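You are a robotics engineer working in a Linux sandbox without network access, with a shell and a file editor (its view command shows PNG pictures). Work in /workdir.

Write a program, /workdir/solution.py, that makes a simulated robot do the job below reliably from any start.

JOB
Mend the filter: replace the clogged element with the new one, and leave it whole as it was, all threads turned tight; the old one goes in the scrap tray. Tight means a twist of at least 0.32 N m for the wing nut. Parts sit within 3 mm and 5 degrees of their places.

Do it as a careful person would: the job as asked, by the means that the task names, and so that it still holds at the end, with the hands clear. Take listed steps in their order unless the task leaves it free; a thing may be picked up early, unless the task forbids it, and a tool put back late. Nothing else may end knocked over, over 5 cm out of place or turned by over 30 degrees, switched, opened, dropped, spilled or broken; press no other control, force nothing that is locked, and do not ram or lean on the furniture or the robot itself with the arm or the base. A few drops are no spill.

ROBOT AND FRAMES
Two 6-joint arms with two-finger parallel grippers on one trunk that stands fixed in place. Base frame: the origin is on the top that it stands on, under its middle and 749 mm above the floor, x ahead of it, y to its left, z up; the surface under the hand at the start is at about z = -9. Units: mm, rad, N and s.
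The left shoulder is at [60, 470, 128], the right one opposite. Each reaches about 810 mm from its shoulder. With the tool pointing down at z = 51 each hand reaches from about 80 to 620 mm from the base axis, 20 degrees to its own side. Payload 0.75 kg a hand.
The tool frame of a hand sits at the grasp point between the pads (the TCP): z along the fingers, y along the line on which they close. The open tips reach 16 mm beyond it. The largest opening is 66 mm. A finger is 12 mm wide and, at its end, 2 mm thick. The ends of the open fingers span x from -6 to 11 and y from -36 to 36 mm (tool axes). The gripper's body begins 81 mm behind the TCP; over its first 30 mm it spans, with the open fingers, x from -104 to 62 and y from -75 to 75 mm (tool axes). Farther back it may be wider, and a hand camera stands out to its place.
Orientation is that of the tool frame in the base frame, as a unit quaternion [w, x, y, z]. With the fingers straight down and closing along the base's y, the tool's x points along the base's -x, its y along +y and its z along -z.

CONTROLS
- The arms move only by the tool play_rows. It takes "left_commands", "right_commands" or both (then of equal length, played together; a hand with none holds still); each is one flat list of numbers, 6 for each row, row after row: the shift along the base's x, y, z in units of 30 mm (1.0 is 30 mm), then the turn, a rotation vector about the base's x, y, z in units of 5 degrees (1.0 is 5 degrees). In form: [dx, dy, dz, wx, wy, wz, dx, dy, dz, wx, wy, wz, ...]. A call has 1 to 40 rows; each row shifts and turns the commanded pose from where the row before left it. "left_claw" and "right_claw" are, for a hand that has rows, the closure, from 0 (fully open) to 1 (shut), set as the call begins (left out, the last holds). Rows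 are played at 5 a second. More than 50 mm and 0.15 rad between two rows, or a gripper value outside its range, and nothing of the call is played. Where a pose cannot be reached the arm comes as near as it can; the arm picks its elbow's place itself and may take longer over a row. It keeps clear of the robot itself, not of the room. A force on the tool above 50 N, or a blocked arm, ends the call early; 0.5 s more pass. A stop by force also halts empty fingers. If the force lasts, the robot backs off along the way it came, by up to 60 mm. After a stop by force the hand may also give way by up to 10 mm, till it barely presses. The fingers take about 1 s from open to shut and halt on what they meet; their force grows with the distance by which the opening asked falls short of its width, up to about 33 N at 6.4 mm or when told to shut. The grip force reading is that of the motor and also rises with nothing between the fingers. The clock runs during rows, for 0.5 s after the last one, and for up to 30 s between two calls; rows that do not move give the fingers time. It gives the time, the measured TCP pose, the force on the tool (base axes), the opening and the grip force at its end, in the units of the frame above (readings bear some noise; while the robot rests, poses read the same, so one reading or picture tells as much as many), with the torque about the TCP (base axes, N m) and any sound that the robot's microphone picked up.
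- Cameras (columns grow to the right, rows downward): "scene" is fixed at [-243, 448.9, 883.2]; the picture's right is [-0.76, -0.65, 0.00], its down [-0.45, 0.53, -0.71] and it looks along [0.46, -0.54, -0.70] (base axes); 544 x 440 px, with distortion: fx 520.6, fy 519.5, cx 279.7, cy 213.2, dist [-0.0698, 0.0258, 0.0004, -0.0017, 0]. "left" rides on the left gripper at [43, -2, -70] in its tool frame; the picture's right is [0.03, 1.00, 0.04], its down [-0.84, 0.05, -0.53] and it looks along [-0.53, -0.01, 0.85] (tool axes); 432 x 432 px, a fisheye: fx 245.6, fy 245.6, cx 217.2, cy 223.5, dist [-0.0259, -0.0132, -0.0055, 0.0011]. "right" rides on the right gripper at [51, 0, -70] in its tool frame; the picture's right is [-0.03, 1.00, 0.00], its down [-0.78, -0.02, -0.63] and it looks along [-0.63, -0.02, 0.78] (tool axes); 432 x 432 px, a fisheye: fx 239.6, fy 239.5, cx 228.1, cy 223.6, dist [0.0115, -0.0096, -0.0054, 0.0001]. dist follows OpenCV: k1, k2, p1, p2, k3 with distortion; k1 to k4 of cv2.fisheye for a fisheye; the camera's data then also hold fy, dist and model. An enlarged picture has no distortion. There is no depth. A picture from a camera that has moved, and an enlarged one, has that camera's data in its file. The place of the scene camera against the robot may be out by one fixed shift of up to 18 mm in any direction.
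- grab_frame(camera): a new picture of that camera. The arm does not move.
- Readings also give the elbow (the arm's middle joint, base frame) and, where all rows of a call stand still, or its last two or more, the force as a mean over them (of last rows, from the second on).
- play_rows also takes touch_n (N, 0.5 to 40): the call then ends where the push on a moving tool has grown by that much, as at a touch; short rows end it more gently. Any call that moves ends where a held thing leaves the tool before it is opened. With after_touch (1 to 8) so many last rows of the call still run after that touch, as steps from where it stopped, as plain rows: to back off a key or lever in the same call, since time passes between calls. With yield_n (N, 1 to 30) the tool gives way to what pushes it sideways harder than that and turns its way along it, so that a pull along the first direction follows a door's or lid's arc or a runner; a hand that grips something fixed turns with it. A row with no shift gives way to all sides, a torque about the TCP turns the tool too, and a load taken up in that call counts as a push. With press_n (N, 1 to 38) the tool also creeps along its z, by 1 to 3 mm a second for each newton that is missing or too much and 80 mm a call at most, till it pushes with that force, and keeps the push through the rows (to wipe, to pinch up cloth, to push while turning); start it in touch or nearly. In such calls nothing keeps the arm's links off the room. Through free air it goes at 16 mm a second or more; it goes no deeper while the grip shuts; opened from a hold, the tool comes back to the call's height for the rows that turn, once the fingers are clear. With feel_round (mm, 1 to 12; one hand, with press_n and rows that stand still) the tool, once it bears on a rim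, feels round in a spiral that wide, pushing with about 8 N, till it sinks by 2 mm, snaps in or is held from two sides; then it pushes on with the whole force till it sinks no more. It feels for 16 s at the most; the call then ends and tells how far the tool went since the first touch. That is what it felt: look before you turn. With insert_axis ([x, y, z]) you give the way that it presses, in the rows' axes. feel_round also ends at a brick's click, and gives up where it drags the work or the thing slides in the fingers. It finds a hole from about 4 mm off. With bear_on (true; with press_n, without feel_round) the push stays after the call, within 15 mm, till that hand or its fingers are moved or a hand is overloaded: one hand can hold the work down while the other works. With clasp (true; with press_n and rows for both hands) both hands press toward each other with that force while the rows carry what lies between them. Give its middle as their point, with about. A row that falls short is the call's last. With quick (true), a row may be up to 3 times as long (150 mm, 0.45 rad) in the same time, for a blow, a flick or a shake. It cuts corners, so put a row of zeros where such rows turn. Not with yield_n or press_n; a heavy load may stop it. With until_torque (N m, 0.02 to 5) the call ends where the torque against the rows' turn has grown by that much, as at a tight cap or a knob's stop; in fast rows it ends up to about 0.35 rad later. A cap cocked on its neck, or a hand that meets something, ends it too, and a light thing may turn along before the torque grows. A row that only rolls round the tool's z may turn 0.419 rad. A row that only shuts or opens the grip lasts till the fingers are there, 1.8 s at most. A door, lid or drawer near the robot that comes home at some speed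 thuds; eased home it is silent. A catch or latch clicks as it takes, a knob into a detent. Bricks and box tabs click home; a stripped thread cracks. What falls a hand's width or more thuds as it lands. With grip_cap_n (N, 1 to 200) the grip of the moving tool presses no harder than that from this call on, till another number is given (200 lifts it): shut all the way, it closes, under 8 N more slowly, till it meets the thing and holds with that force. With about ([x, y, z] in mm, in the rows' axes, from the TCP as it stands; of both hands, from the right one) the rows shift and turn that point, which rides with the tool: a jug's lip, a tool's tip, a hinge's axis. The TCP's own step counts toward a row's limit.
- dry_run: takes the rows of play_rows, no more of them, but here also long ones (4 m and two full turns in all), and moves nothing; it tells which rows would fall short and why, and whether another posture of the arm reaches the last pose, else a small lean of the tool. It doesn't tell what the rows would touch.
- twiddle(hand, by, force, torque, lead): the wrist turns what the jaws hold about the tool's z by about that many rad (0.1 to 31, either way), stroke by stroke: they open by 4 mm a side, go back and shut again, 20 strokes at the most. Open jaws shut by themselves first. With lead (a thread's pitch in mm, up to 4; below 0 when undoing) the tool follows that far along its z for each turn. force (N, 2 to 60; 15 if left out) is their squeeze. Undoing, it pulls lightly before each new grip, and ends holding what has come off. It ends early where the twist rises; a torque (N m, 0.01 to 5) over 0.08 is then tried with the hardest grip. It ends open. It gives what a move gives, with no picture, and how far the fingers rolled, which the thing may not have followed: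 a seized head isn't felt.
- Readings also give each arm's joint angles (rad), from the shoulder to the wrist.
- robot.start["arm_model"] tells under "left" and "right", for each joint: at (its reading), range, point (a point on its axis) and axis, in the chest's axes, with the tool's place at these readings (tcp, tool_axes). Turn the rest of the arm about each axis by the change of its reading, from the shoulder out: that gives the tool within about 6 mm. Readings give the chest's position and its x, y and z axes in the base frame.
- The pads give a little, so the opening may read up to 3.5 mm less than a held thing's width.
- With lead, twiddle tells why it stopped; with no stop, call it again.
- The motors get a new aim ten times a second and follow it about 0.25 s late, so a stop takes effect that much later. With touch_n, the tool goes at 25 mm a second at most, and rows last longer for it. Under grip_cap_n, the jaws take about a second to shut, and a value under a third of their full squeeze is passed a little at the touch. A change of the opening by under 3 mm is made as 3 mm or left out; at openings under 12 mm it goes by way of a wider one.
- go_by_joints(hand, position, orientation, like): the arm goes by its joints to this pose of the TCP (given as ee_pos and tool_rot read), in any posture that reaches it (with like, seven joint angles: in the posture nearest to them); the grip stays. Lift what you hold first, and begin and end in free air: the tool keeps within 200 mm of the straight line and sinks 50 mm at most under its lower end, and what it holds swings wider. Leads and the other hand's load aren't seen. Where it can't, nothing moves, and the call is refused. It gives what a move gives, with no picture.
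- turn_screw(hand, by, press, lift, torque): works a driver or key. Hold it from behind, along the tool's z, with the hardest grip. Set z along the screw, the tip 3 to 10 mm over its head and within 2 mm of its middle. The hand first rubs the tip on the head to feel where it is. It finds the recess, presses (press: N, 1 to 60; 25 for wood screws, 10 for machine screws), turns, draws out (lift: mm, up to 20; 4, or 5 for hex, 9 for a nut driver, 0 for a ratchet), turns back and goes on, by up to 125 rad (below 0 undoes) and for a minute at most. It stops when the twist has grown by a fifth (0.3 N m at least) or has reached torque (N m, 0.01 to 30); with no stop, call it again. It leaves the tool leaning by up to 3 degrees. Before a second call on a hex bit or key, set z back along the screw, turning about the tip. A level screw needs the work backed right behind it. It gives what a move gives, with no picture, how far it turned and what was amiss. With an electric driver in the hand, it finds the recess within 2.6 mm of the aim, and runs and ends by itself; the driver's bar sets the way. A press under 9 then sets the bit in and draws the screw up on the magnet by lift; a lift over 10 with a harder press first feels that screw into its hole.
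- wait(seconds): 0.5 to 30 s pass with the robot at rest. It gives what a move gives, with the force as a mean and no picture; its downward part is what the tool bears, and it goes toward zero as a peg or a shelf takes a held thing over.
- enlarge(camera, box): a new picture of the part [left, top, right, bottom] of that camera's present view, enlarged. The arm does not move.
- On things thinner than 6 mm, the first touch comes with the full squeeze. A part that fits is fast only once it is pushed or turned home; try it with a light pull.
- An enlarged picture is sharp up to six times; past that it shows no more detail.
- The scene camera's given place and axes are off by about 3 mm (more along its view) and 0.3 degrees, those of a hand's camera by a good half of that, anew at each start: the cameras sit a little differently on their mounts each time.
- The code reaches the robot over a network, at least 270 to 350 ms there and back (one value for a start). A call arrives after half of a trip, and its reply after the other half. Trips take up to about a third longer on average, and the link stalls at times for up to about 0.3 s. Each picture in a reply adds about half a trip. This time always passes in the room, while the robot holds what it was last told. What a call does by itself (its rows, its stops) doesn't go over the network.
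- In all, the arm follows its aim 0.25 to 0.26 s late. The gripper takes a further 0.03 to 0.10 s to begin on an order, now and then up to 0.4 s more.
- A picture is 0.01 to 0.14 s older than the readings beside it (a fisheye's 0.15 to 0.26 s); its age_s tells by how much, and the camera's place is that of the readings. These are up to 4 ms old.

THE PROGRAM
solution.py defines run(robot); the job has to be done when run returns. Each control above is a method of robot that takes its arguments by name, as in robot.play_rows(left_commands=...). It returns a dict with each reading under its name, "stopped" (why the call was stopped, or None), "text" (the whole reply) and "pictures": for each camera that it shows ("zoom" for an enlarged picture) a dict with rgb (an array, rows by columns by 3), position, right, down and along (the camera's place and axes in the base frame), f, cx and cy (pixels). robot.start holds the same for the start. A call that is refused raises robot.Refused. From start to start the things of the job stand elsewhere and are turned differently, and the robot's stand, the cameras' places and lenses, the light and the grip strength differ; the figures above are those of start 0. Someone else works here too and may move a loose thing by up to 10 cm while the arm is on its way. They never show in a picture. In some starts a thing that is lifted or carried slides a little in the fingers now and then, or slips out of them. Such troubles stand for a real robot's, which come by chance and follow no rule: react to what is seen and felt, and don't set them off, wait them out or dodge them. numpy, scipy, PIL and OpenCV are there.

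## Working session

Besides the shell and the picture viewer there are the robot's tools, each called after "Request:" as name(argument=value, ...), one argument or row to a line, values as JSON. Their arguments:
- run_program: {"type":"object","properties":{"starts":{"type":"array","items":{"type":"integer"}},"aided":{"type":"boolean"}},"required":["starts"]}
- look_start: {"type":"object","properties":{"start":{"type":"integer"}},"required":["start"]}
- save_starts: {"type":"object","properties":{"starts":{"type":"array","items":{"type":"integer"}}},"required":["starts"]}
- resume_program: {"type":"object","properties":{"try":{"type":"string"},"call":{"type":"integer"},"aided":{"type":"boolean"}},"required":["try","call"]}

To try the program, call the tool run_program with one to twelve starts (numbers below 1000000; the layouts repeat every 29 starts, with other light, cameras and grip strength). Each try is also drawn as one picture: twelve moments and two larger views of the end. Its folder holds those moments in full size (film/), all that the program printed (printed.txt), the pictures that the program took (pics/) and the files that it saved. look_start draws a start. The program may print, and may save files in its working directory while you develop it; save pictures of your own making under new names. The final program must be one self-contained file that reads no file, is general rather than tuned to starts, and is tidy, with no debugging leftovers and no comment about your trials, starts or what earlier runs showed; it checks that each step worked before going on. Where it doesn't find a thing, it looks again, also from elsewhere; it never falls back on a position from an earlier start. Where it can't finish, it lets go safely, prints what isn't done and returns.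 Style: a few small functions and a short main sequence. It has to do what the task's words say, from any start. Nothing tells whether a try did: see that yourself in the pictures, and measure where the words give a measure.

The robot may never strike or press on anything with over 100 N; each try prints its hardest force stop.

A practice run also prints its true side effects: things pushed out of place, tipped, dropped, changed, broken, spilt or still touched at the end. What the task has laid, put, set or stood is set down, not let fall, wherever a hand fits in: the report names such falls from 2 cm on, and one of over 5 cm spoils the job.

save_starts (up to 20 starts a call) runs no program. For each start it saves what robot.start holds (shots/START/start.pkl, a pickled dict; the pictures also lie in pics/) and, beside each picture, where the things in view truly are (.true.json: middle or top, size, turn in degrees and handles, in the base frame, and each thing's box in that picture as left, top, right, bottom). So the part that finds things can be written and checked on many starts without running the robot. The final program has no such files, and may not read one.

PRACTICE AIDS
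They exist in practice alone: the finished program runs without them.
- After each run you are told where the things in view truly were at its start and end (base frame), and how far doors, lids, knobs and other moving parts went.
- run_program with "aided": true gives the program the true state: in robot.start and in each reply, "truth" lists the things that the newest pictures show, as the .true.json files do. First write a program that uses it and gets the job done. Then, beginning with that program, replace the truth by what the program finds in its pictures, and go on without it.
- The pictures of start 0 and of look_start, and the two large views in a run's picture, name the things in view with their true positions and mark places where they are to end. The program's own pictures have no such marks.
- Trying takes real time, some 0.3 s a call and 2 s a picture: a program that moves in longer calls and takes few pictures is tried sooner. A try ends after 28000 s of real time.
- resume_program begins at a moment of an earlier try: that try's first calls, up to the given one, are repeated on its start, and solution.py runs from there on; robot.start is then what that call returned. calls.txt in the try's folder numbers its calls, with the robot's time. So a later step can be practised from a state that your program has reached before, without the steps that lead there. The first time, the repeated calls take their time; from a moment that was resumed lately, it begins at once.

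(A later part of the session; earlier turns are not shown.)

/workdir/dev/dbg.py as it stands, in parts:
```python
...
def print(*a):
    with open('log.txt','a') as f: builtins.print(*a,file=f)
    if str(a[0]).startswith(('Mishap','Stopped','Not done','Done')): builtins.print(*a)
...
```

Request:
run_program(
  starts=[207,208,209,210,211,212,213,214,215,216,217,218],
)

```text
start 207: the program ran to its end; ended at 1871 s after 937 calls; force stops 0; side effects: none; picture: runs/057_start207/film.png
truly, at the start (base frame, mm): new element middle [189.0, -196.0, 27.0], turned 116.0 degrees; sight ring middle [274.0, -62.0, 108.0], turned -94.0 degrees; filter cover middle [274.0, -62.0, 129.0], turned -94.0 degrees; wing nut middle [274.0, -62.0, 152.0], turned 161.0 degrees; clogged element middle [274.0, -62.0, 64.0], turned -94.0 degrees; scrap tray top [261.0, 171.0, 1.0], turned -64.0 degrees; scrap tray middle [261.0, 171.0, 15.0], turned -64.0 degrees; leaflet middle [529.0, -57.0, 133.0], turned -88.0 degrees
truly, at the end (base frame, mm): new element middle [275.0, -60.0, 64.0], turned 51.0 degrees; sight ring middle [274.0, -63.0, 108.0], turned -90.0 degrees; filter cover middle [274.0, -63.0, 129.0], turned -73.0 degrees; wing nut middle [274.0, -62.0, 150.0], turned 117.0 degrees; clogged element middle [260.0, 168.0, 31.0], turned -82.0 degrees; scrap tray middle [261.0, 171.0, 15.0], turned -64.0 degrees
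Mishap: stopped in row 12 (right hand): the held thing left the tool; the commanded pose is now the measured one
Mishap: stopped in row 15 (right hand): the held thing left the tool; the commanded pose is now the measured one
Done

start 208: the program ran to its end; ended at 1528 s after 798 calls; force stops 0; side effects: none; picture: runs/057_start208/film.png
truly, at the start (base frame, mm): new element middle [191.0, -138.0, 26.0], turned -136.0 degrees; sight ring middle [262.0, 0.0, 104.0], turned -95.0 degrees; filter cover middle [262.0, 0.0, 124.0], turned -95.0 degrees; wing nut middle [262.0, 0.0, 144.0], turned 165.0 degrees; clogged element middle [262.0, 0.0, 62.0], turned -95.0 degrees; scrap tray top [190.0, 220.0, 1.0], turned -114.0 degrees; scrap tray middle [190.0, 220.0, 14.0], turned -114.0 degrees; leaflet middle [506.0, 7.0, 122.0], turned -81.0 degrees
truly, at the end (base frame, mm): new element middle [262.0, 1.0, 62.0], turned -138.0 degrees; sight ring middle [263.0, -1.0, 104.0], turned -91.0 degrees; filter cover middle [262.0, 0.0, 124.0], turned -93.0 degrees; wing nut middle [262.0, 0.0, 143.0], turned 139.0 degrees; clogged element middle [192.0, 222.0, 30.0], turned -91.0 degrees; scrap tray top [191.0, 219.0, 1.0], turned -114.0 degrees; scrap tray middle [191.0, 219.0, 14.0], turned -114.0 degrees; test oil bottle middle [580.0, -547.0, 109.0], turned -119.0 degrees
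Mishap: stopped in row 10 (left hand): the held thing left the tool; the commanded pose is now the measured one
Done

start 209: the program ran to its end; ended at 1419 s after 740 calls; force stops 0; side effects: none; picture: runs/057_start209/film.png
truly, at the start (base frame, mm): new element middle [40.0, -254.0, 19.0], turned -120.0 degrees; sight ring middle [214.0, -70.0, 95.0], turned -93.0 degrees; filter cover middle [214.0, -70.0, 114.0], turned -93.0 degrees; wing nut middle [214.0, -70.0, 135.0], turned 59.0 degrees; clogged element middle [214.0, -70.0, 54.0], turned -93.0 degrees; scrap tray top [145.0, 239.0, -6.0], turned -95.0 degrees; leaflet middle [488.0, -79.0, 127.0], turned -95.0 degrees; scrap tray middle [145.0, 239.0, 7.0], turned -95.0 degrees
truly, at the end (base frame, mm): new element middle [215.0, -69.0, 54.0], turned -145.0 degrees; sight ring middle [214.0, -70.0, 95.0], turned -93.0 degrees; filter cover middle [214.0, -69.0, 114.0], turned -93.0 degrees; wing nut middle [214.0, -70.0, 133.0], turned -120.0 degrees; clogged element middle [140.0, 235.0, 23.0], turned -91.0 degrees; scrap tray top [145.0, 239.0, -6.0], turned -95.0 degrees; scrap tray middle [145.0, 239.0, 7.0], turned -95.0 degrees; leaflet middle [488.0, -79.0, 127.0], turned -95.0 degrees
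Done

start 210: the program ran to its end; ended at 1726 s after 845 calls; force stops 0; side effects: none; picture: runs/057_start210/film.png
truly, at the start (base frame, mm): new element middle [152.0, -165.0, 25.0], turned -155.0 degrees; sight ring middle [126.0, -20.0, 103.0], turned -92.0 degrees; filter cover middle [126.0, -20.0, 123.0], turned -92.0 degrees; wing nut middle [126.0, -20.0, 144.0], turned 69.0 degrees; clogged element middle [126.0, -20.0, 61.0], turned -92.0 degrees; scrap tray top [6.0, 170.0, 0.0], turned -121.0 degrees; leaflet middle [414.0, -88.0, 125.0], turned -91.0 degrees; scrap tray middle [6.0, 170.0, 14.0], turned -121.0 degrees
truly, at the end (base frame, mm): new element middle [125.0, -19.0, 61.0], turned -157.0 degrees; sight ring middle [126.0, -20.0, 103.0], turned -91.0 degrees; filter cover middle [125.0, -20.0, 123.0], turned -92.0 degrees; wing nut middle [126.0, -20.0, 142.0], turned -79.0 degrees; clogged element middle [13.0, 175.0, 29.0], turned -97.0 degrees; scrap tray top [6.0, 170.0, 0.0], turned -121.0 degrees; leaflet middle [414.0, -88.0, 125.0], turned -91.0 degrees; diesel filter box middle [489.0, 483.0, 31.0], turned -84.0 degrees; scrap tray middle [6.0, 170.0, 14.0], turned -121.0 degrees; test oil bottle middle [503.0, -633.0, 101.0], turned -73.0 degrees
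Done

start 211: the program ran to its end; ended at 1490 s after 771 calls; force stops 0; side effects: none; picture: runs/057_start211/film.png
truly, at the start (base frame, mm): new element middle [79.0, -125.0, 24.0], turned -12.0 degrees; sight ring middle [264.0, -121.0, 100.0], turned -85.0 degrees; filter cover middle [264.0, -121.0, 120.0], turned -85.0 degrees; wing nut middle [264.0, -121.0, 140.0], turned 101.0 degrees; clogged element middle [264.0, -121.0, 59.0], turned -85.0 degrees; scrap tray top [183.0, 126.0, 0.0], turned -87.0 degrees; leaflet middle [525.0, -47.0, 120.0], turned -97.0 degrees; diesel filter box middle [534.0, 558.0, 28.0], turned -44.0 degrees; diesel filter box middle [600.0, 466.0, 28.0], turned -80.0 degrees
truly, at the end (base frame, mm): new element middle [264.0, -120.0, 59.0], turned -5.0 degrees; sight ring middle [265.0, -121.0, 100.0], turned -85.0 degrees; filter cover middle [264.0, -120.0, 120.0], turned -85.0 degrees; wing nut middle [264.0, -121.0, 138.0], turned -172.0 degrees; clogged element middle [184.0, 132.0, 28.0], turned -67.0 degrees; scrap tray top [183.0, 126.0, 0.0], turned -87.0 degrees; scrap tray middle [183.0, 126.0, 14.0], turned -87.0 degrees
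Done

start 212: the program ran to its end; ended at 1482 s after 766 calls; force stops 0; side effects: none; picture: runs/057_start212/film.png
truly, at the start (base frame, mm): new element middle [122.0, -169.0, 25.0], turned 65.0 degrees; sight ring middle [295.0, -73.0, 109.0], turned -88.0 degrees; filter cover middle [295.0, -73.0, 131.0], turned -88.0 degrees; wing nut middle [295.0, -73.0, 154.0], turned 26.0 degrees; clogged element middle [295.0, -73.0, 64.0], turned -88.0 degrees; scrap tray top [178.0, 194.0, -3.0], turned -75.0 degrees; scrap tray middle [178.0, 194.0, 10.0], turned -75.0 degrees; leaflet middle [603.0, -100.0, 136.0], turned -88.0 degrees
truly, at the end (base frame, mm): new element middle [295.0, -73.0, 64.0], turned 48.0 degrees; sight ring middle [294.0, -74.0, 109.0], turned -88.0 degrees; filter cover middle [295.0, -73.0, 131.0], turned -89.0 degrees; wing nut middle [295.0, -73.0, 152.0], turned 101.0 degrees; clogged element middle [177.0, 195.0, 29.0], turned -88.0 degrees; scrap tray top [178.0, 194.0, -3.0], turned -75.0 degrees; scrap tray middle [178.0, 194.0, 10.0], turned -75.0 degrees
Done

start 213: the program ran to its end; ended at 1454 s after 733 calls; force stops 0; side effects: none; picture: runs/057_start213/film.png
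truly, at the start (base frame, mm): new element middle [137.0, -177.0, 22.0], turned 133.0 degrees; sight ring middle [257.0, -151.0, 97.0], turned -94.0 degrees; filter cover middle [257.0, -151.0, 116.0], turned -94.0 degrees; wing nut middle [257.0, -151.0, 134.0], turned -94.0 degrees; clogged element middle [257.0, -151.0, 57.0], turned -94.0 degrees; scrap tray top [296.0, 211.0, -2.0], turned -150.0 degrees; leaflet middle [457.0, -180.0, 119.0], turned -88.0 degrees; diesel filter box middle [634.0, 360.0, 28.0], turned -98.0 degrees; diesel filter box middle [671.0, 492.0, 28.0], turned -76.0 degrees; scrap tray middle [296.0, 211.0, 11.0], turned -150.0 degrees
truly, at the end (base frame, mm): new element middle [257.0, -152.0, 57.0], turned 116.0 degrees; sight ring middle [258.0, -151.0, 97.0], turned -95.0 degrees; filter cover middle [258.0, -150.0, 116.0], turned -94.0 degrees; wing nut middle [257.0, -151.0, 134.0], turned -130.0 degrees; clogged element middle [297.0, 209.0, 26.0], turned -47.0 degrees; scrap tray top [296.0, 211.0, -2.0], turned -150.0 degrees; scrap tray middle [296.0, 211.0, 11.0], turned -150.0 degrees; leaflet middle [457.0, -180.0, 119.0], turned -88.0 degrees
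Done

start 214: the program ran to its end; ended at 1569 s after 817 calls; force stops 0; side effects: none; picture: runs/057_start214/film.png
truly, at the start (base frame, mm): new element middle [54.0, -214.0, 24.0], turned 68.0 degrees; sight ring middle [207.0, -120.0, 97.0], turned -86.0 degrees; filter cover middle [207.0, -120.0, 116.0], turned -86.0 degrees; wing nut middle [207.0, -120.0, 134.0], turned -86.0 degrees; clogged element middle [207.0, -120.0, 58.0], turned -86.0 degrees; scrap tray top [255.0, 147.0, 1.0], turned -86.0 degrees; diesel filter box middle [507.0, 571.0, 31.0], turned -85.0 degrees; diesel filter box middle [563.0, 449.0, 31.0], turned -96.0 degrees; leaflet middle [485.0, -139.0, 122.0], turned -104.0 degrees
truly, at the end (base frame, mm): new element middle [207.0, -119.0, 58.0], turned 36.0 degrees; sight ring middle [207.0, -119.0, 97.0], turned -89.0 degrees; filter cover middle [206.0, -121.0, 115.0], turned -85.0 degrees; wing nut middle [207.0, -120.0, 133.0], turned -177.0 degrees; clogged element middle [252.0, 148.0, 28.0], turned -70.0 degrees; scrap tray middle [256.0, 145.0, 15.0], turned -86.0 degrees; leaflet middle [485.0, -139.0, 122.0], turned -104.0 degrees; diesel filter box middle [563.0, 449.0, 31.0], turned -96.0 degrees; diesel filter box middle [507.0, 571.0, 31.0], turned -85.0 degrees
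Done

start 215: the program ran to its end; ended at 1321 s after 704 calls; force stops 0; side effects: none; picture: runs/057_start215/film.png
truly, at the start (base frame, mm): new element middle [311.0, -330.0, 25.0], turned -67.0 degrees; sight ring middle [277.0, -138.0, 108.0], turned -89.0 degrees; filter cover middle [277.0, -138.0, 129.0], turned -89.0 degrees; wing nut middle [277.0, -138.0, 153.0], turned 149.0 degrees; clogged element middle [277.0, -138.0, 63.0], turned -89.0 degrees; scrap tray top [283.0, 131.0, -2.0], turned -98.0 degrees; leaflet middle [501.0, -46.0, 125.0], turned -95.0 degrees; diesel filter box middle [622.0, 398.0, 31.0], turned -60.0 degrees
truly, at the end (base frame, mm): new element middle [276.0, -136.0, 63.0], turned -40.0 degrees; sight ring middle [276.0, -137.0, 108.0], turned -89.0 degrees; filter cover middle [276.0, -138.0, 129.0], turned -89.0 degrees; wing nut middle [277.0, -138.0, 150.0], turned 48.0 degrees; clogged element middle [280.0, 138.0, 29.0], turned -98.0 degrees; scrap tray top [283.0, 131.0, -2.0], turned -98.0 degrees; scrap tray middle [283.0, 131.0, 11.0], turned -98.0 degrees
Done

start 216: the program ran to its end; ended at 1446 s after 755 calls; force stops 0; side effects: none; picture: runs/057_start216/film.png
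truly, at the start (base frame, mm): new element middle [299.0, -220.0, 29.0], turned 130.0 degrees; sight ring middle [277.0, -43.0, 108.0], turned -88.0 degrees; filter cover middle [277.0, -43.0, 128.0], turned -88.0 degrees; wing nut middle [277.0, -43.0, 149.0], turned 40.0 degrees; clogged element middle [277.0, -43.0, 66.0], turned -88.0 degrees; scrap tray top [316.0, 298.0, 4.0], turned -56.0 degrees; scrap tray middle [316.0, 298.0, 17.0], turned -56.0 degrees; leaflet middle [603.0, -31.0, 133.0], turned -92.0 degrees
truly, at the end (base frame, mm): new element middle [277.0, -41.0, 66.0], turned 146.0 degrees; sight ring middle [277.0, -43.0, 108.0], turned -90.0 degrees; filter cover middle [276.0, -43.0, 128.0], turned -88.0 degrees; wing nut middle [277.0, -43.0, 148.0], turned -39.0 degrees; clogged element middle [314.0, 296.0, 33.0], turned -56.0 degrees; scrap tray middle [316.0, 298.0, 17.0], turned -56.0 degrees
Done

start 217: the program ran to its end; ended at 1695 s after 849 calls; force stops 0; side effects: none; picture: runs/057_start217/film.png
truly, at the start (base frame, mm): new element middle [244.0, -76.0, 17.0], turned 110.0 degrees; sight ring middle [189.0, 35.0, 90.0], turned -88.0 degrees; filter cover middle [189.0, 35.0, 108.0], turned -88.0 degrees; wing nut middle [189.0, 35.0, 128.0], turned -121.0 degrees; clogged element middle [189.0, 35.0, 51.0], turned -88.0 degrees; scrap tray top [203.0, 288.0, -5.0], turned -91.0 degrees; leaflet middle [464.0, 159.0, 113.0], turned -73.0 degrees; scrap tray middle [203.0, 288.0, 8.0], turned -91.0 degrees; test oil bottle middle [533.0, -564.0, 98.0], turned -86.0 degrees; diesel filter box middle [569.0, 554.0, 22.0], turned -51.0 degrees
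truly, at the end (base frame, mm): new element middle [190.0, 34.0, 51.0], turned 132.0 degrees; sight ring middle [189.0, 34.0, 90.0], turned -88.0 degrees; filter cover middle [189.0, 34.0, 108.0], turned -88.0 degrees; wing nut middle [189.0, 35.0, 126.0], turned 148.0 degrees; clogged element middle [200.0, 288.0, 21.0], turned -68.0 degrees; scrap tray top [203.0, 288.0, -5.0], turned -91.0 degrees; scrap tray middle [203.0, 288.0, 8.0], turned -91.0 degrees; leaflet middle [464.0, 159.0, 113.0], turned -73.0 degrees; test oil bottle middle [533.0, -564.0, 98.0], turned -86.0 degrees
Done

start 218: the program ran to its end; ended at 1508 s after 798 calls; force stops 0; side effects: none; picture: runs/057_start218/film.png
truly, at the start (base frame, mm): new element middle [171.0, -258.0, 22.0], turned -16.0 degrees; sight ring middle [223.0, -97.0, 99.0], turned -87.0 degrees; filter cover middle [223.0, -97.0, 118.0], turned -87.0 degrees; wing nut middle [223.0, -97.0, 137.0], turned -87.0 degrees; clogged element middle [223.0, -97.0, 57.0], turned -87.0 degrees; scrap tray top [101.0, 195.0, -2.0], turned -124.0 degrees; leaflet middle [498.0, -178.0, 125.0], turned -69.0 degrees; diesel filter box middle [579.0, 442.0, 27.0], turned -109.0 degrees; diesel filter box middle [584.0, 588.0, 27.0], turned -86.0 degrees
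truly, at the end (base frame, mm): new element middle [224.0, -98.0, 57.0], turned -11.0 degrees; sight ring middle [224.0, -98.0, 99.0], turned -88.0 degrees; filter cover middle [223.0, -98.0, 118.0], turned -87.0 degrees; wing nut middle [223.0, -97.0, 137.0], turned 129.0 degrees; clogged element middle [99.0, 193.0, 26.0], turned -95.0 degrees; scrap tray top [101.0, 195.0, -2.0], turned -124.0 degrees; leaflet middle [498.0, -178.0, 125.0], turned -69.0 degrees; scrap tray middle [101.0, 195.0, 12.0], turned -124.0 degrees
Done
```

```bash
cd /workdir && cmp solution.py /tmp/final_candidate7.py && echo same && wc -l solution.py && python -c "import ast;ast.parse(open('solution.py').read());print('parses')" && grep -nE "open\(|pickle|np\.load|imread|imwrite|truth" solution.py; ls -d runs/057_*; for d in runs/057_*; do echo "== $d"; tail -n 6 $d/printed.txt; done
```

```text
same
1374 solution.py
parses
runs/057_start207
runs/057_start208
runs/057_start209
runs/057_start210
runs/057_start211
runs/057_start212
runs/057_start213
runs/057_start214
runs/057_start215
runs/057_start216
runs/057_start217
runs/057_start218
== runs/057_start207
Mishap: stopped in row 12 (right hand): the held thing left the tool; the commanded pose is now the measured one
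Mishap: stopped in row 15 (right hand): the held thing left the tool; the commanded pose is now the measured one
Done
== runs/057_start208
Mishap: stopped in row 10 (left hand): the held thing left the tool; the commanded pose is now the measured one
Done
== runs/057_start209
Done
== runs/057_start210
Done
== runs/057_start211
Done
== runs/057_start212
Done
== runs/057_start213
Done
== runs/057_start214
Done
== runs/057_start215
Done
== runs/057_start216
Done
== runs/057_start217
Done
== runs/057_start218
Done
```

View /workdir/runs/057_start207/film.png

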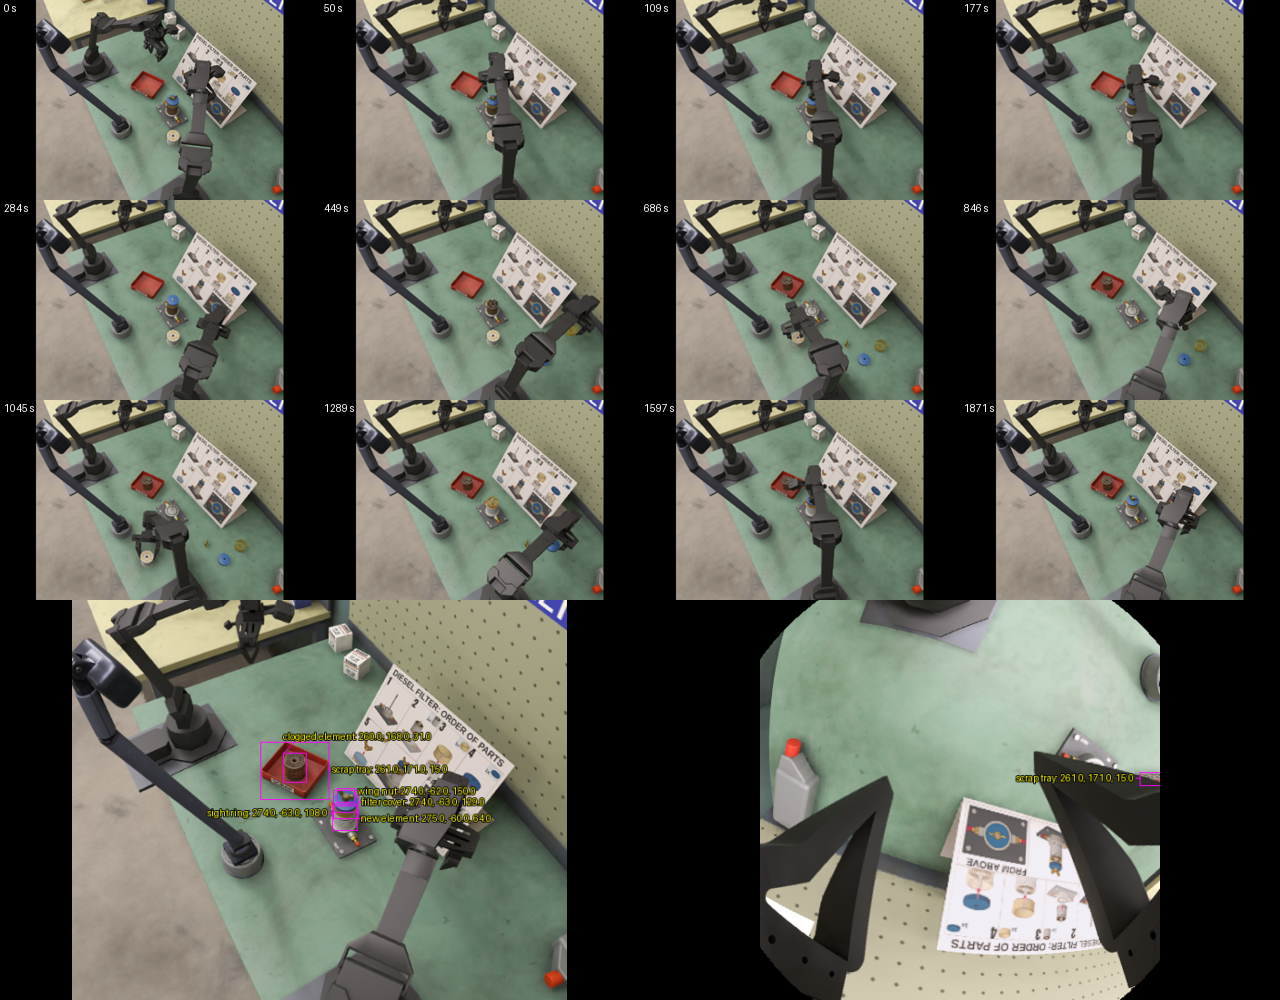

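View /workdir/runs/057_start208/film.png

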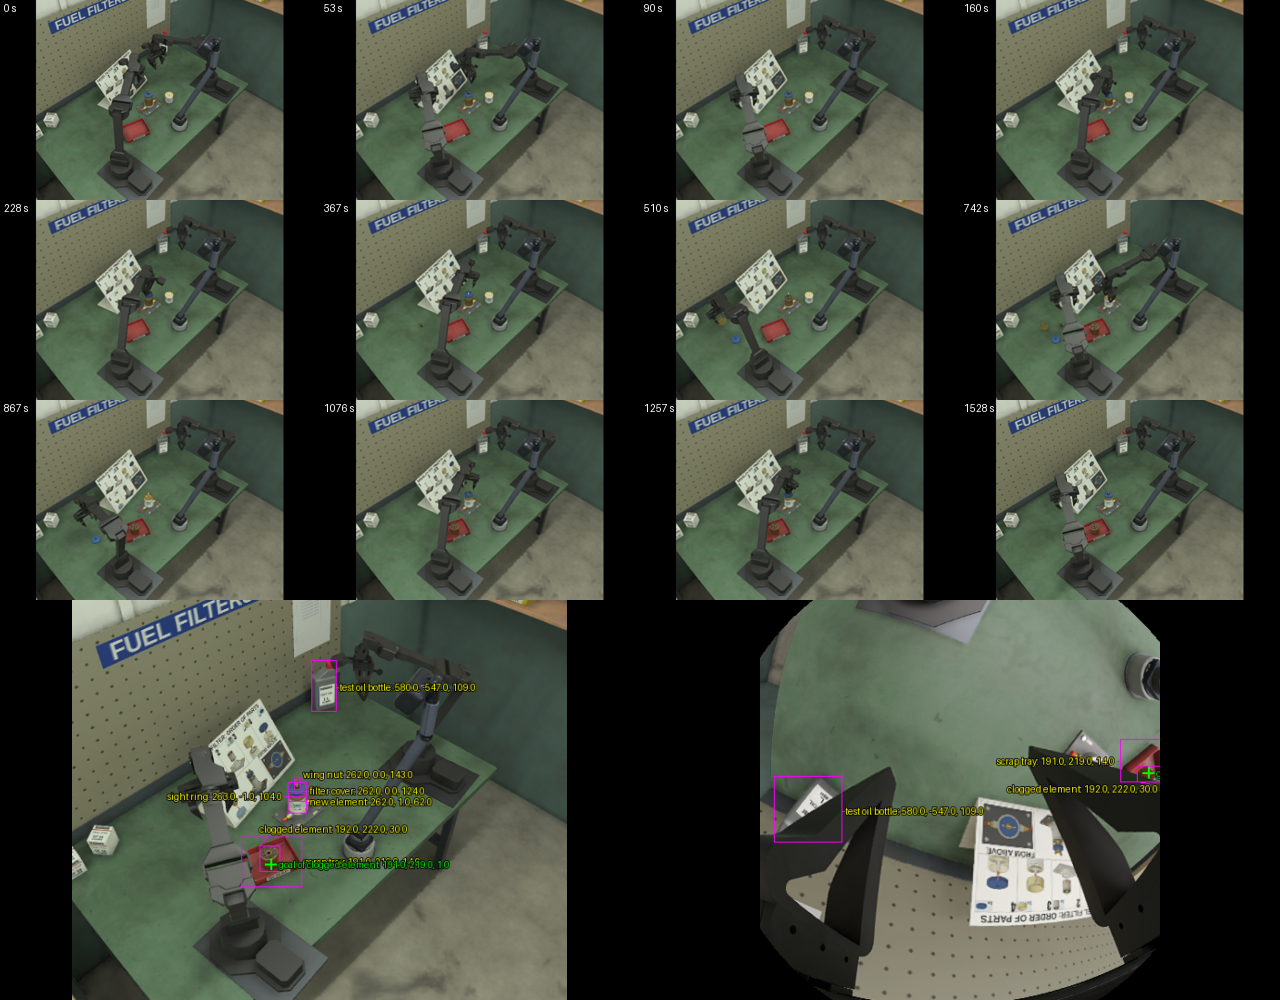

